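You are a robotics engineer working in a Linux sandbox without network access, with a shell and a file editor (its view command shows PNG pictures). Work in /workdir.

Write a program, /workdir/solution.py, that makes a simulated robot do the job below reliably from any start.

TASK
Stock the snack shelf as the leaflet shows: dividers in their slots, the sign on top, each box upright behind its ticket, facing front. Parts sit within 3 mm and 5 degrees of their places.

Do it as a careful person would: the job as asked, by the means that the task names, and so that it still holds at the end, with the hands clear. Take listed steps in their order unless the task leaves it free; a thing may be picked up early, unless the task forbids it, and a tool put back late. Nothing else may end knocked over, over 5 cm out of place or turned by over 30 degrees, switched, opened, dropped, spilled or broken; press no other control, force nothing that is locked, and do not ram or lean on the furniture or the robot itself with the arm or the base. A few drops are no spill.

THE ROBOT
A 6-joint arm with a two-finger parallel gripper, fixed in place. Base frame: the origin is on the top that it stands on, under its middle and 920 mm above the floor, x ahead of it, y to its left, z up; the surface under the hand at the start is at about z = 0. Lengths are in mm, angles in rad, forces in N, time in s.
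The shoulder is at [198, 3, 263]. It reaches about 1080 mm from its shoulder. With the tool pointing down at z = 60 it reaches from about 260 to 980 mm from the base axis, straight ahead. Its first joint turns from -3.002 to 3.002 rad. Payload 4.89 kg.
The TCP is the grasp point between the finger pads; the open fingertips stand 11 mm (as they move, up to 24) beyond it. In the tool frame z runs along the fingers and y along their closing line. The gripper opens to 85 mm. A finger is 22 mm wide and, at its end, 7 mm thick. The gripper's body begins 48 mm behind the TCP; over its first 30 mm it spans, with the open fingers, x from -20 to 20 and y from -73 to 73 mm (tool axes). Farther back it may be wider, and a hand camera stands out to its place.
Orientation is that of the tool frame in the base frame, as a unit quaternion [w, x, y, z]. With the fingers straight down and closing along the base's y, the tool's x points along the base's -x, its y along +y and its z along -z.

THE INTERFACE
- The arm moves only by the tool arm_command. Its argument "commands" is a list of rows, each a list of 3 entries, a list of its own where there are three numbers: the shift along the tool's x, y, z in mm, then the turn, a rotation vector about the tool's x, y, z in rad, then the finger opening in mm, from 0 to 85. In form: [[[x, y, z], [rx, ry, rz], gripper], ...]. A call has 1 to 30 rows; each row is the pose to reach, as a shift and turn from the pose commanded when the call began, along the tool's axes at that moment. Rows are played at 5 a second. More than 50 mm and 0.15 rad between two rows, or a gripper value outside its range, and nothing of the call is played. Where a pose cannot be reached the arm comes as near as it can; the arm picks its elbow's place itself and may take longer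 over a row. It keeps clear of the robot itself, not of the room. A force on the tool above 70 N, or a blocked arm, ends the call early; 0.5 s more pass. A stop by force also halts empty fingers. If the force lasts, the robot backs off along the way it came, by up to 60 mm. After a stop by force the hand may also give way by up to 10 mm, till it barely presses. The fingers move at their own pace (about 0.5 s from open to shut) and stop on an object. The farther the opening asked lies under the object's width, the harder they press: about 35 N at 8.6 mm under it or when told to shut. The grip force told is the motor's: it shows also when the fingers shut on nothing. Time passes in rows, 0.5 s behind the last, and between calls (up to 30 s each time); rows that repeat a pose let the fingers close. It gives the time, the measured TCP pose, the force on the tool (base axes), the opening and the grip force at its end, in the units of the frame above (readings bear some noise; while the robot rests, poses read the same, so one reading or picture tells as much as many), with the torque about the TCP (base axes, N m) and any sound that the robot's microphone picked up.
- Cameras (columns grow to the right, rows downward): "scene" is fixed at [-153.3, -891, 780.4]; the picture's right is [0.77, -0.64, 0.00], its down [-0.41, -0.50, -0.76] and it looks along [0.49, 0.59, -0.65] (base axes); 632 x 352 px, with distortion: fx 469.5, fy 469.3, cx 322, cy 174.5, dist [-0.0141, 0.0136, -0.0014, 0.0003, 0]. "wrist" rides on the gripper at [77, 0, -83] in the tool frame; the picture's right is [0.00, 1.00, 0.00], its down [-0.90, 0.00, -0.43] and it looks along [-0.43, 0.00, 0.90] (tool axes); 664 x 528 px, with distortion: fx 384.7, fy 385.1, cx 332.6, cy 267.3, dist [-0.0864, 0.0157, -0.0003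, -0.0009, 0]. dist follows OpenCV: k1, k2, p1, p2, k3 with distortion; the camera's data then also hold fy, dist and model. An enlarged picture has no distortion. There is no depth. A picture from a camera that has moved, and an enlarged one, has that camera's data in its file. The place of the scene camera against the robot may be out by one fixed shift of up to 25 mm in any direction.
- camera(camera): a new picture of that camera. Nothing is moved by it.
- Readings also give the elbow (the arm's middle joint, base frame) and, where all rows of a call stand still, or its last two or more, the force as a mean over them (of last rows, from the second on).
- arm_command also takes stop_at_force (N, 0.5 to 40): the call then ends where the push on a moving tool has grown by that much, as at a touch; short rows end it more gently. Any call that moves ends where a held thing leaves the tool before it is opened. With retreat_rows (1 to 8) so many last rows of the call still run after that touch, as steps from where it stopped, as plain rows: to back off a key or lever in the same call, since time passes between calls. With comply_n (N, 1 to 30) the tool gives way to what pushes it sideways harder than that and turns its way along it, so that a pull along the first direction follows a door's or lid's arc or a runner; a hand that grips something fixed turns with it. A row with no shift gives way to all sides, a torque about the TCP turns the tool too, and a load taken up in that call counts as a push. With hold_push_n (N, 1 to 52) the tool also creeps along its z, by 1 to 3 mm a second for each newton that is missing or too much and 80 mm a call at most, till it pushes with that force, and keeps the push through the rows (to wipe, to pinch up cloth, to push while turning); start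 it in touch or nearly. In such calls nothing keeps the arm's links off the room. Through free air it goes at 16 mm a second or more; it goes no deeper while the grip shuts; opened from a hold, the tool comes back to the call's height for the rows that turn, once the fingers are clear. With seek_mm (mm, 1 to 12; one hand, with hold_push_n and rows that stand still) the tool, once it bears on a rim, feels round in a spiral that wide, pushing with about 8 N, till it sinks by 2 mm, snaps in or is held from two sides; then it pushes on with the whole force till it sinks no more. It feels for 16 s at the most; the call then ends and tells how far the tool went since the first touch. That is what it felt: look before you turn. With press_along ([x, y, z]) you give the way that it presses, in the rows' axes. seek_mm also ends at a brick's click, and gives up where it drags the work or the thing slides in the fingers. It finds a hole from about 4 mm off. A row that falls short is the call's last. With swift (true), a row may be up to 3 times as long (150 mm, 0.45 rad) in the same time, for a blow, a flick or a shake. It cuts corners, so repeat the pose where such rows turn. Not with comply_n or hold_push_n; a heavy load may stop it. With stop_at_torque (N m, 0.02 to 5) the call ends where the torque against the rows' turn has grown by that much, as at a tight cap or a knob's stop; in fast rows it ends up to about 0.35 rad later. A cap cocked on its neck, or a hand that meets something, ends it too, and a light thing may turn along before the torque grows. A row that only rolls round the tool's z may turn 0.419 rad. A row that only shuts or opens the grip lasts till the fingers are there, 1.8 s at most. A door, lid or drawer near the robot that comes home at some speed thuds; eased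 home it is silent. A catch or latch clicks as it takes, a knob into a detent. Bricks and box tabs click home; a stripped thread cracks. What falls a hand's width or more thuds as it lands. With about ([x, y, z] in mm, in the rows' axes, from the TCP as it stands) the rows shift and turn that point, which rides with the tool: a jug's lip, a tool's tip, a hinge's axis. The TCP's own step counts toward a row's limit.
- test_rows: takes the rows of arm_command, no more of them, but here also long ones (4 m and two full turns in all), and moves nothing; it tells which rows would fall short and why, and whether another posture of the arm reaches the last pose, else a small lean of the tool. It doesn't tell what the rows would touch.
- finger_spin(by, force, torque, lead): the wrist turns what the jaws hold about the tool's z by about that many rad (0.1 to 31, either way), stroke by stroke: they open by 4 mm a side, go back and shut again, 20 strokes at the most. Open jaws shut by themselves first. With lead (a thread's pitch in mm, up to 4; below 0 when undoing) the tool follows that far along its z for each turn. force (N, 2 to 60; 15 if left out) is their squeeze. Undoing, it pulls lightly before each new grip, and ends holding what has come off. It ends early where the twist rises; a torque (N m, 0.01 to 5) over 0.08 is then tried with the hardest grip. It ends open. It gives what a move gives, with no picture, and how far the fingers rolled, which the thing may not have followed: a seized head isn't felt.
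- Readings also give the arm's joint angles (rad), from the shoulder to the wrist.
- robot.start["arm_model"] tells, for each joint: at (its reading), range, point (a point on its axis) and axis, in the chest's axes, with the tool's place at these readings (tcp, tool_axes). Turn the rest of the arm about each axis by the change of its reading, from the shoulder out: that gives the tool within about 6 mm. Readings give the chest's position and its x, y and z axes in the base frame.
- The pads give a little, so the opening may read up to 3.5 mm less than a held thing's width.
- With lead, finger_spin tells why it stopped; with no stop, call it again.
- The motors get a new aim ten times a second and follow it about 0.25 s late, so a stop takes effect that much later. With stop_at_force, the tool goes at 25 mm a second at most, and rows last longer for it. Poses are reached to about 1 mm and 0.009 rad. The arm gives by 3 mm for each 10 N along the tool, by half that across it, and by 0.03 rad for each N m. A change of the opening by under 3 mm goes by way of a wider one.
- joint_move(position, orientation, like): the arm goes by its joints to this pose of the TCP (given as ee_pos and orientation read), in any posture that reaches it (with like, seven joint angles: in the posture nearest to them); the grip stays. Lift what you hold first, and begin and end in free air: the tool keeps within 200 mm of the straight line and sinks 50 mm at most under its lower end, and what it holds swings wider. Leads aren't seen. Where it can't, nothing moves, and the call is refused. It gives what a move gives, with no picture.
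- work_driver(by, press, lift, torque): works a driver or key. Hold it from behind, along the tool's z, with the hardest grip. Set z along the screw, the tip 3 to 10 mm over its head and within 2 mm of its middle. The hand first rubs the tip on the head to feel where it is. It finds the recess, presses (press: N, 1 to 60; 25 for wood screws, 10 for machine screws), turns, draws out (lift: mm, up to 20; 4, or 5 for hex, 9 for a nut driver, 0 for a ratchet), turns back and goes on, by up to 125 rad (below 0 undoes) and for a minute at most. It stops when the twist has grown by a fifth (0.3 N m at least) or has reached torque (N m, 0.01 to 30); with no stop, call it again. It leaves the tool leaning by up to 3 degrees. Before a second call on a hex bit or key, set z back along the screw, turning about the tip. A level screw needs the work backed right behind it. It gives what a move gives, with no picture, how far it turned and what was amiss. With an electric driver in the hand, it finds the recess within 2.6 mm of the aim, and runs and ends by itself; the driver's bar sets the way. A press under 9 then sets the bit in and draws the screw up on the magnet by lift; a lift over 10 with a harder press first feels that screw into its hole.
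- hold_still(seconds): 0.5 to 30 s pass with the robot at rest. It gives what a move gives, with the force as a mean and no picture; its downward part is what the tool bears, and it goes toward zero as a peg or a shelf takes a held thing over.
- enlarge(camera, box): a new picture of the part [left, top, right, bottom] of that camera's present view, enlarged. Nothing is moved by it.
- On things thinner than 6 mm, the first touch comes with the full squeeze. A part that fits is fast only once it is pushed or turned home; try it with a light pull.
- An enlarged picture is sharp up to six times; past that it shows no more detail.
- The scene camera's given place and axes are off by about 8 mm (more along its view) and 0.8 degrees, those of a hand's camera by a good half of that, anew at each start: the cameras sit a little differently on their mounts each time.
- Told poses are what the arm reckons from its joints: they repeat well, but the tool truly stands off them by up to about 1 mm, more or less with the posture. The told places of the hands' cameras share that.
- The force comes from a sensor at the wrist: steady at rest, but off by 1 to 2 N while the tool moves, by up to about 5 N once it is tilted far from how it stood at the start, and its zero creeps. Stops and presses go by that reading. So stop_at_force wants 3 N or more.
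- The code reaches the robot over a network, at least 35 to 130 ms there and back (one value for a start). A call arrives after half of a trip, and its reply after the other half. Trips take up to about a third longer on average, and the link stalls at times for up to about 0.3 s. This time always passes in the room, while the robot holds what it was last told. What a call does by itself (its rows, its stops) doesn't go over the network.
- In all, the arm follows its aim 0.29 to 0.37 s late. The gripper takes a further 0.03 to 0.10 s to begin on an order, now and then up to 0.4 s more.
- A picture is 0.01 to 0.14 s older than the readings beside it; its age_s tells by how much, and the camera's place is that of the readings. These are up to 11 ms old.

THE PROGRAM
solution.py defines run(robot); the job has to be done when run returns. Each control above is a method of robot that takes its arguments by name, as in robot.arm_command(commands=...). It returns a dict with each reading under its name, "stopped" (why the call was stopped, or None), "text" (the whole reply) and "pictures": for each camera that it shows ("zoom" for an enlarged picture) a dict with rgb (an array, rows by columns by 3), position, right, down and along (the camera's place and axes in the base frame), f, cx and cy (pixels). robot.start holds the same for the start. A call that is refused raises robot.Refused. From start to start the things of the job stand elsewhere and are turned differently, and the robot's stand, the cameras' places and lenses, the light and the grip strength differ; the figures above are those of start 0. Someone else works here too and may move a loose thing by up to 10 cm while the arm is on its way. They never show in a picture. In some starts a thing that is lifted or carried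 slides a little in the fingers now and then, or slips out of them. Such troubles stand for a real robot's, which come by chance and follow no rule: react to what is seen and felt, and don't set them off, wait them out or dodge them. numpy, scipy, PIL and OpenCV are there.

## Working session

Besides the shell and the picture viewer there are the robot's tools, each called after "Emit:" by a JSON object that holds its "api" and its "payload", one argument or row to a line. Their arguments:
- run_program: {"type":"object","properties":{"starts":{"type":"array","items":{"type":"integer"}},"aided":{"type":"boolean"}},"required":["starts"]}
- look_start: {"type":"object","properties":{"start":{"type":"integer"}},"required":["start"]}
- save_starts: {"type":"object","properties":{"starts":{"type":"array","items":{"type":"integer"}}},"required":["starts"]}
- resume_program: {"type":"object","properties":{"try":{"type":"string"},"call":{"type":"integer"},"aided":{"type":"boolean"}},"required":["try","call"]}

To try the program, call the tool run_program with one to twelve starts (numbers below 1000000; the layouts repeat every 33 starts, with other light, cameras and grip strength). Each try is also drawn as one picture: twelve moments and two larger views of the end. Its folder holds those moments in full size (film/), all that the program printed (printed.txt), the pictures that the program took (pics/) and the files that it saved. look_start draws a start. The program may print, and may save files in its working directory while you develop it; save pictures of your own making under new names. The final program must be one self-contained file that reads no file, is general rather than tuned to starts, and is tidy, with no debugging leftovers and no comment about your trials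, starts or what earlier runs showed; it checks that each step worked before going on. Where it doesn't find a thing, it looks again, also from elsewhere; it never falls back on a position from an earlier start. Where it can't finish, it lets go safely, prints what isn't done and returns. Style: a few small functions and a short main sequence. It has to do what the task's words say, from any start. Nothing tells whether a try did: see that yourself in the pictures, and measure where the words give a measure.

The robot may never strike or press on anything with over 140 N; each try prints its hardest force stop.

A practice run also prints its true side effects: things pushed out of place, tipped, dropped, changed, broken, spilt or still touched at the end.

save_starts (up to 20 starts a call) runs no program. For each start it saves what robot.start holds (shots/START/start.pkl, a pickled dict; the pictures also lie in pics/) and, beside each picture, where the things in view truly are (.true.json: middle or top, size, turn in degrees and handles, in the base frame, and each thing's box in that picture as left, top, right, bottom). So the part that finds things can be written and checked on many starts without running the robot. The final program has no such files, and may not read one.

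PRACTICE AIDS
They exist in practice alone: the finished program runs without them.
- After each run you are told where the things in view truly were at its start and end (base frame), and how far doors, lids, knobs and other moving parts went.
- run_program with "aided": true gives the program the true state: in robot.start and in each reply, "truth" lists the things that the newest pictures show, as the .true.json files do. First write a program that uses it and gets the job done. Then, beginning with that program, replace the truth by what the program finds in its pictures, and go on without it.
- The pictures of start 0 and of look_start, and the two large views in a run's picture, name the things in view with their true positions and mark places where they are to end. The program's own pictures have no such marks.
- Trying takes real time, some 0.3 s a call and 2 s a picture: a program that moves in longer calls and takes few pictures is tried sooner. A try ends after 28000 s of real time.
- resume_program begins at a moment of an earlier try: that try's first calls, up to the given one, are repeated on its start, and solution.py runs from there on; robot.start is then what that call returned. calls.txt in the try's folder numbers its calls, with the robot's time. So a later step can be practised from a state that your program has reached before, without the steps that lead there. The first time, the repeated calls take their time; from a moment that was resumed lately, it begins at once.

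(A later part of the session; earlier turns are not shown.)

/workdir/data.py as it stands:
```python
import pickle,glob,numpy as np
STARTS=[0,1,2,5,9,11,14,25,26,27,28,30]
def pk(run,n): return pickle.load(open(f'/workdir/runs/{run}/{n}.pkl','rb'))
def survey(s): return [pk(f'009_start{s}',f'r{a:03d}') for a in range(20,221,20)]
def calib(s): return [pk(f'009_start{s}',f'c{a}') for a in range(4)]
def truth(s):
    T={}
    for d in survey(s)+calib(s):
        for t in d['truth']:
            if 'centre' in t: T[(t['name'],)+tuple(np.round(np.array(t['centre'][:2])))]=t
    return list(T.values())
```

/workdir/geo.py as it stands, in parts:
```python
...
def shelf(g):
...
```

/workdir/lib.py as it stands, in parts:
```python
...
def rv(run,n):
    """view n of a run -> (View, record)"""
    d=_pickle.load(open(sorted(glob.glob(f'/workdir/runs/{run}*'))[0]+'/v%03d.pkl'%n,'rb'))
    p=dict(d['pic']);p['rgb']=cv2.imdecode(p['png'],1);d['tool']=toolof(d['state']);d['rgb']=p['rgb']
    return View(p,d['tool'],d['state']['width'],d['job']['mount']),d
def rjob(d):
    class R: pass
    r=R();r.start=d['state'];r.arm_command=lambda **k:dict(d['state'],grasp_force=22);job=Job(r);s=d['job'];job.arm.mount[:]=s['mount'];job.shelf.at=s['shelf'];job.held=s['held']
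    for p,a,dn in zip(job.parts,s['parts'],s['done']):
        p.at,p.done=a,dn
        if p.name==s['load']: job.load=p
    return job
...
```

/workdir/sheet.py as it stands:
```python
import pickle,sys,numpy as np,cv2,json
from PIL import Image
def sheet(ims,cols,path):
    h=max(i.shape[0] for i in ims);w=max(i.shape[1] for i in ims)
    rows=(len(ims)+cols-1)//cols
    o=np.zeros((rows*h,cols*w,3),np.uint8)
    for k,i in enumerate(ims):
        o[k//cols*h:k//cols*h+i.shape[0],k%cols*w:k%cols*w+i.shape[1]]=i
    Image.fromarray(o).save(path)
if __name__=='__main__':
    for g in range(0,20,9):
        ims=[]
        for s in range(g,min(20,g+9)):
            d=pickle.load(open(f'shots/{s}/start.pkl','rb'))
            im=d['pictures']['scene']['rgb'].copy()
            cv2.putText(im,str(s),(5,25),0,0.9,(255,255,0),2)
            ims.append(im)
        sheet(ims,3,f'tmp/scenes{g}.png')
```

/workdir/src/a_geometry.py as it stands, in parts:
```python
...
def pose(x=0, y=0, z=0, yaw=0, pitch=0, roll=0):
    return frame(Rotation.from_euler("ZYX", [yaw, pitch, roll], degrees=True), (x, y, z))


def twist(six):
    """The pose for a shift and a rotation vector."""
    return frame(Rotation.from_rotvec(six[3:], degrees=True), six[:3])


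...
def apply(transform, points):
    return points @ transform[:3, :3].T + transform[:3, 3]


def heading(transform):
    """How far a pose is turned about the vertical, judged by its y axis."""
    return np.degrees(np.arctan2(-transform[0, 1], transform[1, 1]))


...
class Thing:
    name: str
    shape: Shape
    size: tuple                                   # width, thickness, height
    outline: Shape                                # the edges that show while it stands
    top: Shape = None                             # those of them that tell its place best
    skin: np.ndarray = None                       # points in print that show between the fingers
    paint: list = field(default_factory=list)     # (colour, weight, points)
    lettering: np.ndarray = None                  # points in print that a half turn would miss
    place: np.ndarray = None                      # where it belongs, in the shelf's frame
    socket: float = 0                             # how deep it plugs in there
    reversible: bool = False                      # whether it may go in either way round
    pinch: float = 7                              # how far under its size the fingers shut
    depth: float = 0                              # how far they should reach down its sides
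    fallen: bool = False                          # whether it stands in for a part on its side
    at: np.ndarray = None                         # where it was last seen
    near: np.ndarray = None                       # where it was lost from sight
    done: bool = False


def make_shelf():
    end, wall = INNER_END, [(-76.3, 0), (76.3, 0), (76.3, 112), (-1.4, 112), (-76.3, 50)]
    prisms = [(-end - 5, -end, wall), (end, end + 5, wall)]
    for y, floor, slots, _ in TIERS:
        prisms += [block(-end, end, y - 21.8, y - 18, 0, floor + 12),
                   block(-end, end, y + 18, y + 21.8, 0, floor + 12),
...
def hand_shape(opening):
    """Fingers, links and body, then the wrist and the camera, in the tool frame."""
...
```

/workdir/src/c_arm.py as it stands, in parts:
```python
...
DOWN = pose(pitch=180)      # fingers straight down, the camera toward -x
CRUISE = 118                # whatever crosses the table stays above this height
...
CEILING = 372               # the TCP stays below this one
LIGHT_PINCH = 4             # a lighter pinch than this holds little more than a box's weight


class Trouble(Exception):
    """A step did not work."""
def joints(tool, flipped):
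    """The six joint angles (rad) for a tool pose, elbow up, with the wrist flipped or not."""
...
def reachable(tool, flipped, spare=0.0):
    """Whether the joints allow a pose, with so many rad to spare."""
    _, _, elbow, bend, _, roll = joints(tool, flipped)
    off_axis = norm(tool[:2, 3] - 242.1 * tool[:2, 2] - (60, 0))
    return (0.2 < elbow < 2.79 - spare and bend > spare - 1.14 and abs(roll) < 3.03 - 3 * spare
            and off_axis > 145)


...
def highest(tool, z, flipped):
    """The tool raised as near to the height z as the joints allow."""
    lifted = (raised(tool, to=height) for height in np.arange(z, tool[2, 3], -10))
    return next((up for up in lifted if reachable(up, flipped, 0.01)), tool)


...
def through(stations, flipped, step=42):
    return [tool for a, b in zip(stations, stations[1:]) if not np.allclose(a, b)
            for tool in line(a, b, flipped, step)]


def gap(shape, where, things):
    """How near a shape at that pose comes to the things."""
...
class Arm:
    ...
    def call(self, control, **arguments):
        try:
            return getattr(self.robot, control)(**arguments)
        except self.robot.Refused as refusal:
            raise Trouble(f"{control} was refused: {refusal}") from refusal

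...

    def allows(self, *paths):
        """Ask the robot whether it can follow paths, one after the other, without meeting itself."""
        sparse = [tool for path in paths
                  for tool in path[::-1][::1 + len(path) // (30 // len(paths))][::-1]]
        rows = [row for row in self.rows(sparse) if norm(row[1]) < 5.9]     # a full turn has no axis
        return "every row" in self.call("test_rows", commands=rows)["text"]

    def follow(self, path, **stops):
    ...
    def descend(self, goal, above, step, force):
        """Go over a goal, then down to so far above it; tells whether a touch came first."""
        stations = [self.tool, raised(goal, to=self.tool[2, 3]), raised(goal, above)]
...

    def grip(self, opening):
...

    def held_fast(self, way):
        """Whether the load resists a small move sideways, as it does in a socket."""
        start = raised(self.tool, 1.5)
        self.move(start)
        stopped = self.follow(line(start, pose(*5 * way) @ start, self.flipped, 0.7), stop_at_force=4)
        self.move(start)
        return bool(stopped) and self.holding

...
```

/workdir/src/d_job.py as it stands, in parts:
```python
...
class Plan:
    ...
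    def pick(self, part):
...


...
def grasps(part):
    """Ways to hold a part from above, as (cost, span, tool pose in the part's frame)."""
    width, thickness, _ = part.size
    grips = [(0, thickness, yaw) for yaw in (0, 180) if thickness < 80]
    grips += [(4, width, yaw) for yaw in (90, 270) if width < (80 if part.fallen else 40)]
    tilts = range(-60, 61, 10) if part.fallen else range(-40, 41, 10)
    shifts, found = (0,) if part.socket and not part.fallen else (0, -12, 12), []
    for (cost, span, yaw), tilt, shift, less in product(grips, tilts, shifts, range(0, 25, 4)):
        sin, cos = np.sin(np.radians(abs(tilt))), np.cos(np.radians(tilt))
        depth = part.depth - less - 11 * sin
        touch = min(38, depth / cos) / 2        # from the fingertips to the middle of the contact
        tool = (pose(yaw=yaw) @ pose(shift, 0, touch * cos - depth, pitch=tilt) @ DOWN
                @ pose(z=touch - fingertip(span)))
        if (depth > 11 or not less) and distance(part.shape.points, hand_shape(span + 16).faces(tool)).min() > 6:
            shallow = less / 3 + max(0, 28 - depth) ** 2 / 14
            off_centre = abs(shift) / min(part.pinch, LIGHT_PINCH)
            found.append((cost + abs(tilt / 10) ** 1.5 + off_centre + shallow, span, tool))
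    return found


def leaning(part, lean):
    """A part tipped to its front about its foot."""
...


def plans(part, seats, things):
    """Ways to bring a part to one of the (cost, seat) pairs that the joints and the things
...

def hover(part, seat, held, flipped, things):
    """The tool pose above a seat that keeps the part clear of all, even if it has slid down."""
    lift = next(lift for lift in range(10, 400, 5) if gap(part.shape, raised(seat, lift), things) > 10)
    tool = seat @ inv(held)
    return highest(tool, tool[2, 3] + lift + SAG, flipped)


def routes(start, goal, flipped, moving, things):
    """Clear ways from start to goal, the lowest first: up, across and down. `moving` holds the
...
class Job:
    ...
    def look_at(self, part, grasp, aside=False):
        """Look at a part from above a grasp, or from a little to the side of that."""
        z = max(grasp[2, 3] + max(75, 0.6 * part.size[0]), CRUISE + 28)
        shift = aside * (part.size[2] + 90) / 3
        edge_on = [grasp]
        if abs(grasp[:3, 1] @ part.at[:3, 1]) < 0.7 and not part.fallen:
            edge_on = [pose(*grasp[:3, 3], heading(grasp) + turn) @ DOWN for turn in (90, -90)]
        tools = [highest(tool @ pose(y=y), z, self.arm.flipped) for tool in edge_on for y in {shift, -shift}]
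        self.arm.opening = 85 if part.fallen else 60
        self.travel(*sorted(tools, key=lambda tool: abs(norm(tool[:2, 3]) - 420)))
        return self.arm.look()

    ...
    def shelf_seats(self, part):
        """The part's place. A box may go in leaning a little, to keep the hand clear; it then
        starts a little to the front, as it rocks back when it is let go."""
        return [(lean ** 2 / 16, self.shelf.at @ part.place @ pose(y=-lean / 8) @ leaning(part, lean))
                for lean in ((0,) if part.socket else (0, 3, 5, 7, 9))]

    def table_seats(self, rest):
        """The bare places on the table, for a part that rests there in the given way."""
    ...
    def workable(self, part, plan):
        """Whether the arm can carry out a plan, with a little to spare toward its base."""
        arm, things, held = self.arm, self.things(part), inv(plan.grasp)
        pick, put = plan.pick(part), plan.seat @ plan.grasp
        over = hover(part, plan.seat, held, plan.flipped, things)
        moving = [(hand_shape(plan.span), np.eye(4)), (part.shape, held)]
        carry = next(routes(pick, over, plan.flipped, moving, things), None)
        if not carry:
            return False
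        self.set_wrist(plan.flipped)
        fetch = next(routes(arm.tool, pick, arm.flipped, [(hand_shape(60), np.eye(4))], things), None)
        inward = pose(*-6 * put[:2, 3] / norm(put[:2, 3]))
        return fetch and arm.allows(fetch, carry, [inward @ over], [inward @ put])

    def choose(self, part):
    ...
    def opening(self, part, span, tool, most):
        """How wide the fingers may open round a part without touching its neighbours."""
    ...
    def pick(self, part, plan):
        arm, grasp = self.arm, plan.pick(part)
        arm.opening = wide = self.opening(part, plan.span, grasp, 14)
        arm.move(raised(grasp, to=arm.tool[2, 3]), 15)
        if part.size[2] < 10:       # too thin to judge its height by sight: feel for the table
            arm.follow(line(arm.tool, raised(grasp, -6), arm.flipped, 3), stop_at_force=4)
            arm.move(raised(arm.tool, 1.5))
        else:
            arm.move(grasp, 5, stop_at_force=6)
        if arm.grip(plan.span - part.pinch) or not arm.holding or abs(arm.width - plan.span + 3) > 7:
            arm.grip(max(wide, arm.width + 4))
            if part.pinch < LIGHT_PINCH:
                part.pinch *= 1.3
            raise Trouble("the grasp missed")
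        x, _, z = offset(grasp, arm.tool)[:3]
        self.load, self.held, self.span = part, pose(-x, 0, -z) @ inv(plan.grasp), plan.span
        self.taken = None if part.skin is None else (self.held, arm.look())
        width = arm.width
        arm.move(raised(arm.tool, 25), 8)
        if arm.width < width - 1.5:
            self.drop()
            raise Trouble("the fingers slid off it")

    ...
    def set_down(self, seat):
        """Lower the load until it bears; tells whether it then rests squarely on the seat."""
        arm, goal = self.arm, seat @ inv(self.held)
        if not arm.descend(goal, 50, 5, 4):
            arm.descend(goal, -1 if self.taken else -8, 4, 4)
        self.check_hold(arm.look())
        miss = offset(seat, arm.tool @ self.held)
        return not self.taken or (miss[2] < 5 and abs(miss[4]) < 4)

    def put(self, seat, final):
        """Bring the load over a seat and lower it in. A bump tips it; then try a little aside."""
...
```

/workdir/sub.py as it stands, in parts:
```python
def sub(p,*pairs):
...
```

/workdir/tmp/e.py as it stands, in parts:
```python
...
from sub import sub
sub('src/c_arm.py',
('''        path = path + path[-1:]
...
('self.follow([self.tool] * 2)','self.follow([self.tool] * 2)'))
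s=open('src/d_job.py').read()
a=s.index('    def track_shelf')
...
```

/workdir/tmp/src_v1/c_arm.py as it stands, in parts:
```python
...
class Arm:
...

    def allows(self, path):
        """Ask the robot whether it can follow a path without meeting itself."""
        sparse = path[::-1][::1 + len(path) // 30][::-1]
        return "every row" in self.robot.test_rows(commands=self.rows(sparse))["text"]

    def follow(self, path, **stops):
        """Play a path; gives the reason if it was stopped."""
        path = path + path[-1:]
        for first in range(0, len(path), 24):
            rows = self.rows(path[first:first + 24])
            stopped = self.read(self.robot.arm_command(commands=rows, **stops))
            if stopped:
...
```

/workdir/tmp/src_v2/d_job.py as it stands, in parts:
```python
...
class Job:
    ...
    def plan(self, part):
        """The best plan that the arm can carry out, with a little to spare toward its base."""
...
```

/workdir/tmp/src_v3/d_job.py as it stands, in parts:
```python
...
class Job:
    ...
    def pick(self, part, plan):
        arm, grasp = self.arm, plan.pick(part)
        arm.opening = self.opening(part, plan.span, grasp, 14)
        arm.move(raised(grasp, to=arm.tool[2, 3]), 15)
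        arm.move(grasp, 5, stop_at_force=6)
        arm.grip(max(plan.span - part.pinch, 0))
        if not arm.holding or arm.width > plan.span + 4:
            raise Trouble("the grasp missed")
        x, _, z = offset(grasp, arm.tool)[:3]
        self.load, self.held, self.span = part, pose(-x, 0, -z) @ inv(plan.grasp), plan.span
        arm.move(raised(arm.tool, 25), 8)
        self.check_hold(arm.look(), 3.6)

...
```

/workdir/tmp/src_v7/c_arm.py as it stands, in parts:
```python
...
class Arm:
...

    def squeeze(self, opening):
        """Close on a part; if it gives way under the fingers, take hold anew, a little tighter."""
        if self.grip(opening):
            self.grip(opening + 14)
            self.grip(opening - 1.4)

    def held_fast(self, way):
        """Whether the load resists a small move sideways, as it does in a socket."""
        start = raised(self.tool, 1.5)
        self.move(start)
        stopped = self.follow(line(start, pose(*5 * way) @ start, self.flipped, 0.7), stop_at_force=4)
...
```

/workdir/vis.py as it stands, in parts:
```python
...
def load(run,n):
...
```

```bash
cd /workdir; cat > t51.py <<'E'
from lib import *
v,d=rv('063_start133',54)
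job=rjob(d)
part=[p for p in job.parts if p.name=='wafers'][0]
for p in job.parts:
    if p.name=='pretzels': p.done=True
print([(p.name,p.at[:3,3].round()) for p in job.parts if p.at is not None])
print(job.shelf.at[:3,3],heading(job.shelf.at))
v2,d2=rv('063_start133',55)
goal=d2['tool']
for yaw in (-90,90):
  start=pose(yaw=35) @ pose(450, 0, 340, pitch=-20) @ pose(yaw=yaw) @ DOWN
  print(yaw,np.degrees(joints(start,True)),np.degrees(joints(goal,True)),reachable(start,True))
  moving=[(hand_shape(60),np.eye(4))]
  things=job.things()
  print(len(list(routes(start,goal,True,moving,things))))
  hang = max(tool[2, 3] - apply(tool @ on, shape.points)[:, 2].min() for tool in (start, goal) for shape, on in moving)
  print(hang)
  for z in np.arange(CRUISE+hang,CEILING,40):
    across=[highest(t,z,True) for t in (start,goal)]
    path=through([start,*across,goal],True)
    print(z,[t[2,3].round() for t in across],[int(reachable(t,True)) for t in path],min(gap(moving[0][0],t,things) for t in through(across,True,15)))
E
python3 t51.py
```

```text
[('back divider 1', array([225., 278., 116.])), ('back divider 2', array([274., 221., 116.])), ('back divider 3', array([326., 160., 116.])), ('back divider 4', array([367., 113., 116.])), ('front divider 1', array([146., 255.,  60.])), ('front divider 2', array([202., 189.,  60.])), ('front divider 3', array([251., 133.,  60.])), ('front divider 4', array([314.,  59.,  60.])), ('sign', array([330., 231., 231.])), ('pretzels', array([194., 315., 178.])), ('wafers', array([ -2., 494., 100.])), ('cocoa', array([647., -33., 108.])), ('oats', array([ 557., -147.,   96.])), ('cheese bites', array([552.,  48., 104.])), ('gummies', array([-52., 459.,  64.])), ('mints', array([ 89., 429.,  74.])), ('toffee', array([129., 481.,  70.])), ('fig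 rolls', array([515.,  -8.,  78.])), ('almonds', array([598., -86.,  72.]))]
[277.39 185.93  -0.3 ] -49.50320402415245
-90 [  16.41    0.4   102.55  -58.01  -83.74 -107.54] [ 81.66  34.9   85.78 -59.58 -90.25 -26.89] True
36
30.01155899122449
148.0115589912245 [np.float64(340.0), np.float64(170.0)] [1, 1, 1, 1, 1, 1, 1, 1, 1, 1, 1, 1, 1] 27.02456826415792
188.0115589912245 [np.float64(340.0), np.float64(188.0)] [1, 1, 1, 1, 1, 1, 1, 1, 1, 1, 1, 1, 1] 32.18988014285105
228.0115589912245 [np.float64(340.0), np.float64(208.0)] [1, 1, 1, 1, 1, 1, 1, 1, 1, 1, 1, 1, 1] 36.36041497395797
268.0115589912245 [np.float64(340.0), np.float64(208.0)] [1, 1, 1, 1, 1, 1, 1, 1, 1, 1, 1, 1, 1] 36.36041497395797
308.0115589912245 [np.float64(340.0), np.float64(208.0)] [1, 1, 1, 1, 1, 1, 1, 1, 1, 1, 1, 1, 1] 36.36041497395797
348.0115589912245 [np.float64(348.0), np.float64(208.0)] [1, 1, 1, 1, 1, 1, 1, 1, 1, 1, 1, 1, 1, 1] 41.05538157232854
90 [ 16.41   0.4  102.55 -58.01 -83.74  72.46] [ 81.66  34.9   85.78 -59.58 -90.25 -26.89] True
9
30.01155899122449
148.0115589912245 [np.float64(340.0), np.float64(170.0)] [1, 1, 1, 1, 1, 1, 1, 1, 1, 1, 1, 1, 1, 1, 1, 1, 1, 1, 1, 1, 1, 1, 1, 1, 1, 1, 1] 25.47576720832916
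188.0115589912245 [np.float64(340.0), np.float64(188.0)] [1, 1, 1, 1, 1, 1, 1, 1, 1, 1, 1, 1, 1, 1, 1, 1, 1, 1, 1, 1, 1, 1, 1, 1, 1, 1, 1, 1] 29.68329182665832
228.0115589912245 [np.float64(340.0), np.float64(208.0)] [1, 1, 1, 1, 1, 1, 1, 1, 1, 1, 1, 1, 1, 1, 1, 0, 0, 0, 0, 0, 0, 0, 0, 0, 1, 1, 1, 1] 33.89679166582007
268.0115589912245 [np.float64(340.0), np.float64(208.0)] [1, 1, 1, 1, 1, 1, 1, 1, 1, 1, 1, 1, 1, 1, 1, 0, 0, 0, 0, 0, 0, 0, 0, 0, 1, 1, 1, 1] 33.89679166582007
308.0115589912245 [np.float64(340.0), np.float64(208.0)] [1, 1, 1, 1, 1, 1, 1, 1, 1, 1, 1, 1, 1, 1, 1, 0, 0, 0, 0, 0, 0, 0, 0, 0, 1, 1, 1, 1] 33.89679166582007
348.0115589912245 [np.float64(348.0), np.float64(208.0)] [1, 1, 1, 1, 1, 1, 1, 1, 1, 1, 1, 1, 1, 1, 0, 0, 0, 0, 0, 0, 0, 0, 0, 0, 0, 0, 1, 1, 1] 36.67040459010042
```

```bash
cd /workdir; ls runs/063_start133 | head -20 | tr '\n' ' '; sed -n '272,282p' runs/063_start133/calls.txt | cut -c1-400; grep -n "#26[0-4] " runs/063_start133/log.txt | cut -c1-200; grep -n -A3 "#27[4-7] " runs/063_start133/log.txt | cut -c1-200
```

```text
calls.txt film film.png log.txt pics printed.txt solution.py v001.pkl v002.pkl v003.pkl v004.pkl v005.pkl v006.pkl v007.pkl v008.pkl v009.pkl v010.pkl v011.pkl v012.pkl v013.pkl 272 418.5 s test_rows
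273 418.6 s test_rows
274 420.7 s arm_command
275 425.3 s joint_move
276 425.5 s test_rows
277 427.7 s arm_command
278 428.9 s test_rows
279 429.1 s test_rows
280 432.6 s arm_command
281 432.6 s camera
282 434.2 s arm_command
418:   #260 arm_c n=3 t=413 [193.6, 315.9, 164.1] F [0.5, 0.6, 0.6] w 40.0 0.0  
420:   #261 arm_c n=6 t=414 [193.5, 315.5, 219.2] F [1.7, 0.8, -0.8] w 40.0 0.1  
422:   #263 arm_c n=2 t=416 [193.7, 315.6, 237.3] F [1.3, 0.6, 0.0] w 60.2 0.1  
424:   #264 view 54
436:   #274 arm_c n=7 t=421 [369.2, 258.4, 340.5] F [0.8, 0.0, 1.4] w 60.2 0.0  
437-        err [0.6 0.3 0.5] [ 2. -1. -3.] dz
438:   #275 joint n=0 t=425 [368.8, 258.3, 340.7] F [1.5, 0.4, 0.3] w 60.2 0.0  
439-  plan flip True cost 11.7 span 30 lean 9 tilt 0 tip [ -0.   0. -28.] final True at (-2.3 494.0 99.9 | -71.5)
440-!! TROUBLE wafers there is no way there
441:   #277 arm_c n=5 t=428 [369.2, 258.3, 380.1] F [1.8, -1.0, 0.2] w 60.2 0.1  
442-        err [ 0.4  0.  -0.6] [-0. -1.  1.] dz
443-== wafers (-2.3 494.0 99.9 | -71.5) real 838 cpu 57
444-  plan flip True cost 11.7 span 30 lean 9 tilt 0 tip [  0.   0. -28.] final True at (-2.3 494.0 99.9 | -71.5)
```

```bash
cd /workdir; cat > t51.py <<'E'
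from lib import *
v,d=rv('063_start133',54)
job=rjob(d)
part=[p for p in job.parts if p.name=='wafers'][0]
v2,d2=rv('063_start133',55)
rng=np.random.default_rng(0)
moving=[(hand_shape(60),np.eye(4))]
things=job.things()
goal=d2['tool']
print(goal)
for k in range(12):
  start=pose(yaw=35) @ pose(450, 0, 340, pitch=-20) @ pose(yaw=-90) @ DOWN @ twist(np.r_[rng.normal(0,.5,3),rng.normal(0,.3,3)])
  print(len(list(routes(start,goal,True,moving,things))),end=' ')
for pl in islice((p for p in plans(part,job.shelf_seats(part),job.things(part)) if p.flipped),3):
  g=pl.pick(part);print(pl.cost,g,np.degrees(joints(g,True)))
  gg=highest(g,170,True)
  for z in (340,380):
   for yaw in (-90,90):
    start=pose(yaw=35) @ pose(450, 0, z, pitch=-20) @ pose(yaw=yaw) @ DOWN
    rs=list(routes(start,gg,True,moving,things));print(z,yaw,len(rs),len(rs[0]) if rs else 0, len(list(routes(start,g,True,moving,job.things(part)))))
E
python3 t51.py
```

```text
[[ -0.32   0.95   0.    -2.  ]
 [  0.95   0.32  -0.01 493.4 ]
 [ -0.01   0.    -1.   169.9 ]
 [  0.     0.     0.     1.  ]]
36 36 36 36 36 36 36 36 36 36 36 36 11.740842330972413 [[  0.32  -0.95   0.    -2.26]
 [ -0.95  -0.32   0.   493.95]
 [  0.    -0.    -1.    95.22]
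 [  0.     0.     0.     1.  ]] [ 81.57  40.56  88.79 -50.65 -90.   153.07]
340 -90 0 0 1
340 90 36 13 35
380 -90 0 0 0
380 90 36 13 36
11.740842330972423 [[ -0.32   0.95   0.    -2.26]
 [  0.95   0.32   0.   493.95]
 [ -0.     0.    -1.    95.22]
 [  0.     0.     0.     1.  ]] [ 81.57  40.56  88.79 -50.65 -90.   -26.93]
340 -90 36 13 35
340 90 9 27 9
380 -90 36 13 36
380 90 5 27 5
12.02240276454243 [[  0.32  -0.95   0.    -2.26]
 [ -0.95  -0.32   0.   493.95]
 [  0.    -0.    -1.    83.22]
 [  0.     0.     0.     1.  ]] [ 81.57  41.6   89.07 -49.33 -90.   153.07]
340 -90 0 0 1
340 90 36 13 35
380 -90 0 0 0
380 90 36 13 36
```

```bash
cd /workdir; cat g5.py; python3 g5.py 058 059 060 061 062 063 2>&1 | grep -i waf | cut -c1-200 | tail -50
```

```text
import re,glob,sys
for f in sorted(sum((glob.glob(f'runs/{a}*/log.txt') for a in sys.argv[1:]),[])):
    L=open(f).read().split('\n');T={}
    for l in open(f.replace('log.txt','calls.txt')):
        m=re.match(r'\s*(\d+)\D+?([\d.]+) s',l) or re.match(r'\s*(\d+)\D.*?([\d]+\.\d+)',l)
        if m: T[int(m.group(1))]=float(m.group(2))
    out=[];name=''
    for i,l in enumerate(L):
        if l.startswith('== '): name=l[3:6]
        if 'SQUEEZE' in l and name in('waf','gum','fig'):
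            p=[x for x in L[i-3:i] if '#' in x][-1];n=int(re.search(r'#(\d+)',p).group(1))
            F=re.search(r'F \[(.*?)\]',p).group(1)
            h=next((x for x in L[i:i+4] if 'held truth' in x),'')
            out.append('%s %s %.2fs%s'%(name,'/'.join(l.split()[1:4]),T[n]-T[n-1],'L'*('left' in p)))
    print(f[5:-8],*out,sep=' | ')
061_start101 | waf 28.8/29.6/1.4 1.50s | gum 27.6/26.7/2.9 1.70s | fig 27.6/26.7/2.1 1.60s
061_start102 | waf 28.8/29.5/1.6 1.60s | gum 27.6/26.5/2.6 1.80s | fig 27.6/27.2/1.3 1.80s
061_start103 | waf 28.8/29.6/2.6 1.50s | gum 27.6/26.9/2.1 1.60s | fig 27.6/27.3/1.9 1.70s
061_start20 | waf 28.8/29.6/3.3 1.50s | gum 27.6/26.8/2.7 1.90s | fig 27.6/26.8/2.0 1.80s
061_start48 | waf 28.8/29.7/2.9 1.60s | gum 27.6/27.3/1.8 1.80s | fig 27.6/27.3/1.8 1.70s
061_start58 | waf 28.8/29.7/0.5 1.70s | gum 27.6/27.6/1.6 1.80s | gum 27.6/28.1/1.4 1.50s | gum 27.6/27.6/1.5 1.80s | gum 27.6/27.6/1.6 1.70s | gum 27.6/28.1/1.2 1.60s | gum 27.6/27.1/1.7 1.70s | gum 
062_start105 | waf 28.8/29.7/1.3 1.50s | waf 28.8/28.3/0.0 1.50s
062_start106 | waf 28.8/29.7/0.6 1.50s | waf 28.8/28.7/0.0 1.50s | fig 27.6/27.1/1.5 1.70s | fig 27.6/27.1/0.0 1.50s | fig 27.6/28.1/0.8 1.50s
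063_start132 | waf 28.8/29.7/2.2 1.50s | gum 27.6/27.2/2.4 1.70s | fig 27.6/27.2/1.8 1.60s
063_start133 | waf 28.8/29.1/0.1 1.90sL | waf 28.4/28.5/0.2 1.50s | gum 27.6/28.2/0.7 1.50s | fig 27.6/27.5/1.6 1.70s
063_start137 | waf 28.8/29.4/2.0 1.60s | gum 27.6/27.3/2.1 1.80s | fig 27.6/27.3/2.0 1.80s
063_start138 | waf 28.8/29.6/2.1 1.50s | gum 27.6/26.8/2.2 1.70s | fig 27.6/27.2/1.3 1.70s
063_start139 | waf 28.8/29.6/2.7 1.60s | gum 27.6/27.9/1.1 1.60s | fig 27.6/27.9/1.2 1.60s
063_start140 | waf 28.8/29.4/2.0 1.50s | gum 27.6/26.9/2.1 1.60s | fig 27.6/26.9/2.3 2.10s
063_start141 | waf 28.8/29.5/2.2 1.40s | gum 27.6/27.2/1.9 1.70s | fig 27.6/26.7/2.0 1.60s
063_start142 | waf 28.8/29.4/3.0 1.60s | gum 27.6/28.2/1.4 1.50s | fig 27.6/28.2/0.7 1.50s
063_start143 | waf 28.8/28.8/8.4 1.70s | gum 27.6/26.9/2.1 1.70s | fig 27.6/26.3/2.5 1.70s
063_start153 | waf 28.8/29.5/1.8 1.60s | gum 27.6/26.8/2.4 1.80s | fig 27.6/26.4/2.4 1.70s
063_start154 | waf 28.8/29.9/1.4 1.50s | gum 27.6/27.4/1.9 1.70s | fig 27.6/27.4/1.7 1.70s
063_start158 | waf 28.8/29.6/1.9 1.50s | gum 27.6/25.5/4.5 2.10s | fig 27.6/27.7/1.3 1.50s
```

```bash
cd /workdir; cat t50.py; python3 t50.py 2>&1 | tail -30
```

```text
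import re,glob,sys,numpy as np
rows=[]
for f in sorted(glob.glob('runs/04[3-7]*/log.txt')+glob.glob('runs/06[1-9]*/log.txt')+glob.glob('runs/07*/log.txt')):
    name=None
    for l in open(f):
        if l.startswith('== '): name=re.match(r'== (.*?) (\(|None)',l).group(1);lean=None;miss=None
        m=re.search(r'lean (\d+) tilt (\d+)',l)
        if m: lean=int(m.group(1));tilt=int(m.group(2))
        nums=lambda:np.array(re.findall(r'-?\d+\.?\d*',l[l.index('['):l.index(']')]),float)
        if 'lower miss' in l: miss=nums()
        if 'fit verify' in l and 'support' in l and name and miss is not None:
            rows.append((f[5:-8],name,lean,*nums(),*miss[:3]))
import collections
for key in (1,2):
    g=collections.defaultdict(list)
    for r in rows: g[r[key]].append(r[3:])
    for k,v in sorted(g.items()):
        v=np.array(v);print(k,len(v),v.mean(0).round(1),v.std(0).round(1),'max',np.hypot(v[:,0],v[:,1]).max().round(1))
print([r[:6] for r in rows if np.hypot(r[3],r[4])>2.1])
almonds 26 [ 0.2 -0.1 -0.2 -0.5  0.1  0.8] [0.7 0.6 0.2 1.  0.3 1. ] max 2.4
cheese bites 26 [-0.3 -0.2  0.1  0.2 -0.   0.3] [0.8 0.5 0.3 0.4 0.3 0.6] max 1.8
cocoa 27 [ 0.1  0.6 -0.2  0.2  0.1 -0.1] [0.7 0.5 0.4 0.6 0.4 0.6] max 1.7
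fig rolls 26 [ 0.   0.3  0.3  0.   0.2 -0. ] [0.7 0.6 0.4 0.5 0.3 0.5] max 2.1
gummies 22 [ 0.1 -0.5  0.3  0.   0.  -0.3] [0.8 0.7 0.2 0.5 0.3 0.4] max 2.0
mints 26 [-0.3  0.2  0.1 -0.1  0.   0. ] [0.8 0.5 0.5 0.4 0.3 0.5] max 2.0
oats 27 [-0.3  0.8 -0.  -0.   0.2 -0.1] [0.8 0.7 0.4 0.6 0.4 0.6] max 2.5
pretzels 26 [ 0.1  0.4 -0.1 -0.1  0.2  0.2] [0.6 0.6 0.3 0.4 0.4 0.5] max 2.1
toffee 26 [-0.2 -0.   0.3 -0.2  0.1  0.2] [0.9 0.7 0.3 0.6 0.4 0.8] max 2.2
wafers 23 [-0.4  0.3 -0.1  0.1  0.1 -0.1] [0.7 0.5 0.2 0.4 0.3 0.5] max 2.3
0 54 [-0.1  0.2  0.   0.   0.1  0.3] [0.7 0.6 0.3 0.4 0.4 0.6] max 2.1
3 1 [0.1 0.1 0.4 0.  0.  0.3] [0. 0. 0. 0. 0. 0.] max 0.1
5 2 [-1.5  0.   0.2 -0.6  0.  -0. ] [0.3 0.  0.2 0.  0.  0.2] max 1.8
7 123 [-0.   0.   0.1 -0.1  0.1  0.1] [0.8 0.7 0.4 0.7 0.3 0.8] max 2.4
9 75 [-0.2  0.6 -0.1  0.1  0.1 -0.1] [0.8 0.6 0.3 0.6 0.3 0.6] max 2.5
[('047_start32', 'oats', 9, np.float64(-1.5), np.float64(1.7), np.float64(-0.1)), ('047_start56', 'oats', 9, np.float64(-1.6), np.float64(1.9), np.float64(0.7)), ('063_start132', 'fig rolls', 7, np.float64(1.9), np.float64(0.9), np.float64(-0.1)), ('063_start137', 'wafers', 9, np.float64(-2.2), np.float64(0.5), np.float64(-0.0)), ('063_start153', 'toffee', 7, np.float64(1.7), np.float64(1.4), np.float64(0.2)), ('063_start154', 'almonds', 7, np.float64(2.4), np.float64(0.3), np.float64(-0.1))]
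```

```bash
cd /workdir; cat g6.py; python3 g6.py 04 05 06 2>&1 | cut -c1-200 | tail -70
```

```text
import re,glob,sys
for f in sorted(sum((glob.glob(f'runs/{a}*/log.txt') for a in sys.argv[1:]),[])):
    L=open(f).read().split('\n');out=[];name=''
    for i,l in enumerate(L):
        if l.startswith('== '): name=l[3:6]
        m=re.search(r'lean (\d+)',l)
        if m: lean=m.group(1);final='final True' in l
        if 'lower miss' in l and name in('waf','gum','fig') and final:
            P=[x for x in L[i-14:i] if 'arm_c' in x][-2:]
            w=[re.search(r' w (\S+) (\S+)',p).groups() for p in P]
            t=[x.split()[-1] for x in L[i-16:i] if 'held truth' in x]
            mk=[x.split()[-1] for x in L[i-16:i] if 'marks' in x]
            v=next((x for x in L[i:i+14] if 'fit verify' in x),'[]')
            out.append('%s L%s %s>%s%s t%s m%s v%s'%(name,lean,'/'.join(w[0]),'/'.join(w[1]),'T'*('force on' in P[1])+'L'*('left' in P[1]),t[-1:] and t[-1],mk[-1],re.sub(' +',' ',v[v.index('['):v.index(']')+1])))
    print(f[5:-8].replace('start',''),*out,sep=' | ')
047_20 | fig L7 23.7/6.4>23.7/6.1 t7 m146 v[ 0.5 0.3 -0. ]
047_31 | waf L9 29.7/2.7>29.7/2.9 t10 m102 v[0.2 1.3 0. ] | gum L7 24.4/7.5>24.4/6.6T t6 m81 v[-0.3 -0.2 0.3] | fig L7 24.4/7.3>24.4/6.5T t7 m99 v[-0.1 -0.1 0.8]
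047_32 | waf L9 29.5/3.1>29.5/3.6 t9 m129 v[-0.1 -0.3 0.2] | gum L7 24.5/5.9>24.5/6.9 t7 m70 v[-1.7 -0. 0.7] | fig L7 24.5/5.6>24.5/6.6 t7 m120 v[0.5 0. 0.6]
047_48 | fig L7 23.7/6.1>23.7/5.9T t7 m115 v[-0.2 -0.1 0.4]
047_51 | waf L9 29.6/5.2>29.6/4.5T t8 m116 v[-0.1 0.3 0.3] | gum L7 23.2/6.4>23.2/6.8T t6 m87 v[ 1.5 -1.3 0.3] | fig L7 24.0/6.3>24.0/6.3T t6 m63 v[-0.3 -0.2 0. ]
047_53 | waf L9 29.6/4.3>29.6/5.0T t9 m139 v[ 0.3 -0. -0.1] | gum L7 23.9/6.8>23.9/6.8T t7 m66 v[-0.5 -1.2 -0.1] | fig L7 23.9/6.1>23.9/6.7T t7 m132 v[-0.9 0.6 -0. ]
047_56 | waf L9 29.6/3.4>29.6/3.0T t9 m133 v[-1. 0.8 -0.3] | gum L7 24.4/5.7>24.4/5.8T t7 m90 v[0.1 0.4 0.4] | fig L7 24.4/6.6>24.4/6.4T t6 m143 v[-0.8 -0.8 0.6]
047_58 | waf L9 29.7/3.0>29.7/2.8 t9 m146 v[-0.1 0.9 -0.3]
048_20
048_58
049_20
050_20
051_20
051_48
051_51
051_58
052_20
052_48
052_58
060_48
060_58
061_101 | waf L9 29.6/1.8>29.6/1.4 t9 m155 v[ 0.2 0.3 -0.4] | gum L7 26.7/2.4>26.7/2.8 t6 m55 v[ 0. -1.5 0. ] | fig L7 26.7/2.0>26.7/2.4 t7 m128 v[-0.2 -0.2 -0. ]
061_102 | waf L9 29.5/2.3>29.5/2.0 t9 m141 v[-0.5 0.7 -0.4] | gum L7 26.5/2.4>26.5/3.0 t7 m66 v[ 0.2 0.2 -0.2] | fig L7 27.2/1.7>27.2/1.8 t7 m139 v[-0.3 0.7 -1.2]
061_103 | waf L9 29.6/2.2>29.6/2.3 t9 m71 v[-0.2 -0. 0.1] | gum L7 26.9/2.3>26.9/1.2 t6 m65 v[ 0.7 -0.9 0.4] | fig L7 27.3/1.7>27.9/1.7T t6 m71 v[-1. -0.6 0.1]
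061_20 | waf L9 29.6/3.4>29.6/3.9 t9 m146 v[ 0.6 0.5 -0.2] | gum L7 26.8/1.8>26.8/2.4 t7 m110 v[-1.1 -0.6 0.3] | fig L7 26.8/1.9>27.3/1.9 t6 m131 v[0.2 0.5 0.1]
061_48 | waf L9 29.7/3.2>29.7/3.2 t9 m128 v[-0.6 0.5 -0.5] | gum L7 27.3/1.4>27.3/2.0 t6 m76 v[-1. -0.3 0.4] | fig L7 27.3/2.0>27.3/1.8 t7 m108 v[1.1 1.3 0.6]
061_58 | waf L9 29.7/1.8>29.7/1.3 t9 m143 v[ 0.1 0.4 -0.2] | fig L7 27.1/1.9>27.1/2.2 t7 m132 v[-0.1 0.1 0.3]
062_104
062_105
062_106 | fig L7 28.1/1.2>28.1/2.0 t7 m153 v[ 0.2 -0.5 0.7]
062_107
063_132 | waf L9 29.7/2.2>29.7/2.9 t8 m152 v[-1.8 -0.6 0. ] | gum L7 27.2/1.8>27.2/1.6 t7 m59 v[ 1. -0.2 0.2] | fig L7 27.2/1.6>27.2/1.9 t7 m62 v[ 1.9 0.9 -0.1]
063_133 | gum L7 28.2/0.5>28.2/1.5L t7 m56 v[1.2 0.6 0.5] | fig L7 27.5/1.4>28.8/2.4T t6 m32 v[ 0.7 0.9 -0. ]
063_137 | waf L9 29.4/2.0>29.4/2.5 t9 m95 v[-2.2 0.5 -0. ] | gum L7 27.3/1.4>27.3/1.9 t7 m109 v[0.2 0.7 0.6] | fig L7 27.3/1.9>27.3/1.6 t7 m142 v[ 0.5 0.8 -0.1]
063_138 | waf L9 29.6/2.1>29.6/2.3 t10 m150 v[-0.9 0.8 -0.3] | gum L7 26.8/2.4>26.8/2.5 t6 m77 v[ 0.5 -1.7 0.1] | fig L7 27.2/2.3>27.2/1.4T t7 m111 v[0.6 0.9 0.3]
063_139 | waf L9 29.6/2.4>29.6/1.9 t9 m133 v[-1.5 0.6 0. ] | gum L7 27.9/0.9>27.9/1.4 t6 m73 v[ 0.2 -1. 0.4] | fig L7 27.9/1.5>27.9/1.2T t7 m121 v[0.2 0.3 1. ]
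063_140 | waf L9 29.4/3.1>29.4/2.2 t9 m142 v[-0.9 0. -0.1] | gum L7 26.9/2.0>26.9/2.2 t6 m78 v[ 0.7 -0.8 0.4] | fig L7 26.9/1.6>26.9/1.7 t6 m113 v[0. 0.9 0.2]
063_141 | waf L9 29.5/2.4>29.5/2.4T t8 m118 v[0. 0.4 0. ] | gum L7 27.2/1.5>27.2/2.3 t6 m68 v[-0.4 -1.1 0.4] | fig L7 26.7/2.2>26.7/2.0T t7 m94 v[-0.1 1.4 0.7]
063_142 | waf L9 29.4/3.0>29.4/2.7 t9 m135 v[-0. -0.1 -0. ] | gum L7 28.2/1.5>28.2/1.4L t7 m84 v[-0. -0.1 -0. ] | fig L7 28.2/1.5>28.2/1.3 t7 m147 v[-0.3 0.2 0.3]
063_143 | waf L9 28.8/8.7>28.8/8.6T t9 m107 v[-0.1 -0.4 -0.2] | gum L7 26.9/1.9>26.9/2.1T t6 m48 v[ 1.2 -0.3 -0.2] | fig L7 26.3/2.7>28.3/3.3T t6 m25 v[0.5 0.6 0.3]
063_153 | waf L9 29.5/1.5>29.5/2.5 t9 m135 v[-0. -0. 0.] | gum L7 26.8/2.3>26.8/2.3 t6 m64 v[ 0.7 -0.6 0.4] | fig L7 26.4/2.3>28.1/2.2L t27 m50 v[] | fig L7 28.1/1.6>28.1/0.8 t6 m48 v[-1.8 0.3 0.9]
063_154 | waf L9 29.5/1.4>29.5/1.7 t9 m143 v[-0.4 -0.4 -0.1] | gum L7 27.4/1.7>27.4/1.4 t6 m91 v[ 0.1 -1.3 0.4] | fig L7 27.4/2.5>27.4/2.1 t7 m133 v[-0.7 0.1 0.6]
063_158 | waf L9 29.6/1.6>29.3/0.2T t7 m21 v[-0.2 -0.1 -0.5] | gum L7 25.5/3.9>25.5/4.1 t6 m58 v[-0.2 -0.1 0.3] | fig L7 27.7/1.9>27.7/1.3T t6 m42 v[ 1. -0.4 0.5]
```

```bash
cd /workdir; cp -r src tmp/src_v8; cat > e1.py <<'E'
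from sub import sub
sub('src/c_arm.py',
('''    def allows(self, *paths):
        """Ask the robot whether it can follow paths, one after the other, without meeting itself."""
        sparse = [tool for path in paths
                  for tool in path[::-1][::1 + len(path) // (30 // len(paths))][::-1]]
        rows = [row for row in self.rows(sparse) if norm(row[1]) < 5.9]     # a full turn has no axis
        return "every row" in self.call("test_rows", commands=rows)["text"]
''','''    def allows(self, path):
        """Ask the robot whether it can follow a path without meeting itself. It takes 30 rows
        at a time, so the way to each piece is told in long ones."""
        for end in range(len(path), 0, -20):
            lead, piece = path[:max(end - 20, 0)], path[max(end - 20, 0):end]
            rows = self.rows(lead[::-1][::1 + len(lead) // 10][::-1] + piece)
            rows = [row for row in rows if norm(row[1]) < 5.9]      # a full turn has no axis
            if "every row" not in self.call("test_rows", commands=rows)["text"]:
                return False
        return True
'''),
('''    def held_fast(self, way):''','''    def squeeze(self, opening):
        """Shut the fingers to an opening, or a little more if need be; tells whether they hold."""
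        wide = self.opening
        for tighter in (0, 1, 2):
            if not self.grip(opening - tighter) and self.holding:
                return True
            self.grip(max(wide, self.width + 4))
        return False

    def held_fast(self, way):'''),
('''LIGHT_PINCH = 4             # a lighter pinch than this holds little more than a box's weight
''',''))
sub('src/a_geometry.py',
('''    done: bool = False

''','''    done: bool = False

    @property
    def brittle(self):
        """Whether a bump would crack it while it is held."""
        return self.pinch < 2

'''))
sub('src/d_job.py',
('''            off_centre = abs(shift) / min(part.pinch, LIGHT_PINCH)
''','''            off_centre = abs(shift) / min(part.pinch, 4)        # its weight turns it in a light pinch
'''),
('''        starts a little to the front, as it rocks back when it is let go."""
        return [(lean ** 2 / 16, self.shelf.at @ part.place @ pose(y=-lean / 8) @ leaning(part, lean))
                for lean in ((0,) if part.socket else (0, 3, 5, 7, 9))]
''','''        starts a little to the front, as it rocks back when it is let go."""
        place, ahead = self.shelf.at @ part.place, 0.05 if part.brittle else 0.125
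        return [(lean ** 2 / 16, place @ pose(y=-ahead * lean) @ leaning(part, lean))
                for lean in ((0,) if part.socket else (0, 3, 5, 7, 9))]
'''),
('''        fetch = next(routes(arm.tool, pick, arm.flipped, [(hand_shape(60), np.eye(4))], things), None)
        inward = pose(*-6 * put[:2, 3] / norm(put[:2, 3]))
        return fetch and arm.allows(fetch, carry, [inward @ over], [inward @ put])
''','''        above = highest(pick, lookout(part, pick), arm.flipped)
        fetch = next(routes(arm.tool, above, arm.flipped, [(hand_shape(60), np.eye(4))], things), None)
        inward = pose(*-6 * put[:2, 3] / norm(put[:2, 3]))
        return fetch and arm.allows(fetch + [pick] + carry + [inward @ over, inward @ put])
'''),
('''        z = max(grasp[2, 3] + max(75, 0.6 * part.size[0]), CRUISE + 28)
        shift = aside * (part.size[2] + 90) / 3
''','''        z, shift = lookout(part, grasp), aside * (part.size[2] + 90) / 3
'''),
('''def hover(part, seat''','''def lookout(part, grasp):
    """The height from which the hand looks at a part."""
    return max(grasp[2, 3] + max(75, 0.6 * part.size[0]), CRUISE + 28)


def hover(part, seat'''),
('''        arm.opening = wide = self.opening(part, plan.span, grasp, 14)
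''','''        arm.opening = self.opening(part, plan.span, grasp, 14)
'''),
('''        if arm.grip(plan.span - part.pinch) or not arm.holding or abs(arm.width - plan.span + 3) > 7:
            arm.grip(max(wide, arm.width + 4))
            if part.pinch < LIGHT_PINCH:
                part.pinch *= 1.3
            raise Trouble("the grasp missed")
''','''        if not arm.squeeze(plan.span - part.pinch) or abs(arm.width - plan.span + 3) > 7:
            arm.grip(max(arm.opening, arm.width + 4))
            raise Trouble("the grasp missed")
'''),
('''            arm.descend(goal, -1 if self.taken else -8, 4, 4)
''','''            arm.descend(goal, 2 if self.load.brittle else -1 if self.taken else -8, 4, 4)
'''))
E
python3 e1.py; ./build.sh; cat sim.py | head -80
```

```text
1377 solution.py
"""offline kinematic rehearsal of the planner on the saved worlds"""
from lib import *
import pickle,sys
def rehearse(s):
    S,P=pickle.load(open(f'tmp/world{s}.pkl','rb'))
    class R: pass
    r=R();r.start=survey(s)[0]['state'];r.arm_command=lambda **k:dict(r.start,grasp_force=22);job=Job(r);job.shelf.at=S;arm=job.arm
    for p,a in zip(job.parts,P): p.at=a
    arm.allows=lambda *path:all(arm_room(t,arm.flipped)>70 for p in path for t in p)
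    def follow(path,**k): arm.tool=path[-1];arm.width=max(arm.opening,job.span if job.load else 0)
    arm.follow=follow
    def flip(): arm.flipped=not arm.flipped
    arm.flip_wrist=flip;arm.look=lambda:None
    arm.tool=overhead(470,0);out=[]
    for p in job.parts:
        t0=time.time()
        if p.at is None: p.at=S@p.place;out.append(p.name[:3]+':unseen');continue
        try:
            st='plan';plan=job.choose(p);st='look'
            for a in (True,False)[not p.socket:]: job.look_at(p,plan.pick(p),a)
            arm.tool=raised(plan.pick(p),25);job.load,job.held=p,inv(plan.grasp);job.span=arm.opening=arm.width=plan.span
            st='carry';job.travel(hover(p,plan.seat,job.held,arm.flipped,job.things()));arm.tool=plan.seat@plan.grasp
            job.release(S@p.place);st='verify';job.look_at(p,p.at@plan.grasp)
            tip=apply(plan.grasp,np.array([0,0,fingertip(plan.span)]));tl=np.degrees(np.arccos(-plan.grasp[2,2]));lean=round(np.degrees(np.arccos(min(1,plan.seat[2,2]))))
            out.append('%s:%sd%.0f%s%s'%(p.name[:3],'F'*plan.flipped+'W'*(plan.span!=p.size[1]),-tip[2],'t%.0f'%tl if abs(tl)>1 else '','l%d'%lean if lean else '')+('(%.0fs)'%(time.time()-t0) if time.time()-t0>4 else ''))
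        except Trouble as e:
            out.append('**%s:%s r=%.0f %.0fs**'%(p.name[:3],st,norm(p.at[:2,3]),time.time()-t0));job.load=None;arm.tool=raised(arm.tool,to=200)
        p.at=S@p.place
    print(s,'(%.0f,%.0f)'%tuple(S[:2,3]),*out,flush=True)
for s in eval(sys.argv[1]): rehearse(s)
```

```bash
cd /workdir; cat > e2.py <<'E'
from sub import sub
sub('src/c_arm.py',
('''    def squeeze(self, opening):
        """Shut the fingers to an opening, or a little more if need be; tells whether they hold."""
        wide = self.opening
        for tighter in (0, 1, 2):
            if not self.grip(opening - tighter) and self.holding:
                return True
            self.grip(max(wide, self.width + 4))
        return False
''','''    def squeeze(self, size, pinch):
        """Shut the fingers on a thing of that size, a little further if they do not hold it."""
        wide = self.opening
        for tighter in (0, 1, 2):
            if not self.grip(size - pinch - tighter) and self.holding and -10 < self.width - size < 4:
                return
            self.grip(max(wide, self.width + 4))
        raise Trouble("the grasp missed")
'''))
sub('src/d_job.py',
('''        if not arm.squeeze(plan.span - part.pinch) or abs(arm.width - plan.span + 3) > 7:
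            arm.grip(max(arm.opening, arm.width + 4))
            raise Trouble("the grasp missed")
''','''        arm.squeeze(plan.span, part.pinch)
'''))
E
python3 e2.py; ./build.sh; sed -i 's/arm.allows=lambda \*path:all(arm_room(t,arm.flipped)>70 for p in path for t in p)/arm.allows=lambda p:all(arm_room(t,arm.flipped)>70 for t in p)/' sim.py; nproc; (for i in 0 1 2 3; do python3 sim.py "range($i,33,4)" > tmp/sim$i.txt 2>&1 & done; wait); cat tmp/sim[0-3].txt | sort -n | cut -c1-260
```

```text
1375 solution.py
2
                                ~~~~~~~~^^^
                                ~~~~~~~~^^^
                                ~~~~~~~~^^^
                                ~~~~~~~~^^^
                    ~~~~^^^^^^^^^^^^^^^^^^^^^^^^^^
                    ~~~~^^^^^^^^^^^^^^^^^^^^^^^^^^
                    ~~~~^^^^^^^^^^^^^^^^^^^^^^^^^^
                    ~~~~^^^^^^^^^^^^^^^^^^^^^^^^^^
    S,P=pickle.load(open(f'tmp/world{s}.pkl','rb'))
    S,P=pickle.load(open(f'tmp/world{s}.pkl','rb'))
    S,P=pickle.load(open(f'tmp/world{s}.pkl','rb'))
    S,P=pickle.load(open(f'tmp/world{s}.pkl','rb'))
    for s in eval(sys.argv[1]): rehearse(s)
    for s in eval(sys.argv[1]): rehearse(s)
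    for s in eval(sys.argv[1]): rehearse(s)
    for s in eval(sys.argv[1]): rehearse(s)
  File "/workdir/sim.py", line 30, in <module>
  File "/workdir/sim.py", line 30, in <module>
  File "/workdir/sim.py", line 30, in <module>
  File "/workdir/sim.py", line 30, in <module>
  File "/workdir/sim.py", line 5, in rehearse
  File "/workdir/sim.py", line 5, in rehearse
  File "/workdir/sim.py", line 5, in rehearse
  File "/workdir/sim.py", line 5, in rehearse
0 (328,-171) bac:Wd20 bac:d28 bac:d28 bac:d20 fro:Fd28 fro:Fd24 fro:Fd28 fro:d24 sig:d46 pre:d40 waf:d28l9 coc:d36l9 oat:d40l9 che:d40 gum:d36l7 min:d40l7 tof:d40l7 fig:d40l7 alm:d40l7
FileNotFoundError: [Errno 2] No such file or directory: 'tmp/world13.pkl'
FileNotFoundError: [Errno 2] No such file or directory: 'tmp/world3.pkl'
FileNotFoundError: [Errno 2] No such file or directory: 'tmp/world4.pkl'
FileNotFoundError: [Errno 2] No such file or directory: 'tmp/world6.pkl'
Traceback (most recent call last):
Traceback (most recent call last):
Traceback (most recent call last):
Traceback (most recent call last):
1 (278,184) bac:d28 bac:d20 bac:d28 bac:d32 fro:Fd28 fro:Fd32 fro:Fd28 fro:Fd32 sig:d46 pre:d40 waf:d28l9 coc:d36l9 oat:d40l9 che:d40 gum:Fd36l7 min:Fd32l7 tof:Fd40l7 fig:Fd40l7 alm:Fd40l7
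2 (358,44) bac:d18t10 bac:d28 bac:d32 bac:d32 fro:d28 fro:d30t10 fro:Fd28 fro:Fd32 sig:d46 pre:d36 waf:d28l9 coc:d36l9 oat:d40l9 che:d40 gum:d36l7 min:Fd40l7 tof:Fd40l7 fig:Fd40l7 alm:Fd40l7
5 (369,-13) bac:d28 bac:d28 bac:d32 bac:d28 fro:d30t10 fro:d18t10 fro:Fd28 fro:Fd32 sig:d46 pre:d32 waf:d28l9 coc:d36l9 oat:d40l9 che:d40 gum:Fd36l7 min:Fd40l7 tof:Fd40l7 fig:Fd40l7 alm:Fd40l7
9 (391,33) bac:d28 bac:d28 bac:d18t10 bac:d32 fro:d28 fro:d24 fro:d30t10 fro:d32 sig:d46 pre:d40 waf:d28l9 coc:d36l9 oat:d40l9 che:d40 gum:d36l7 min:d38t10l7 tof:Fd40l7 fig:Fd40l7 alm:Fd40l7
```

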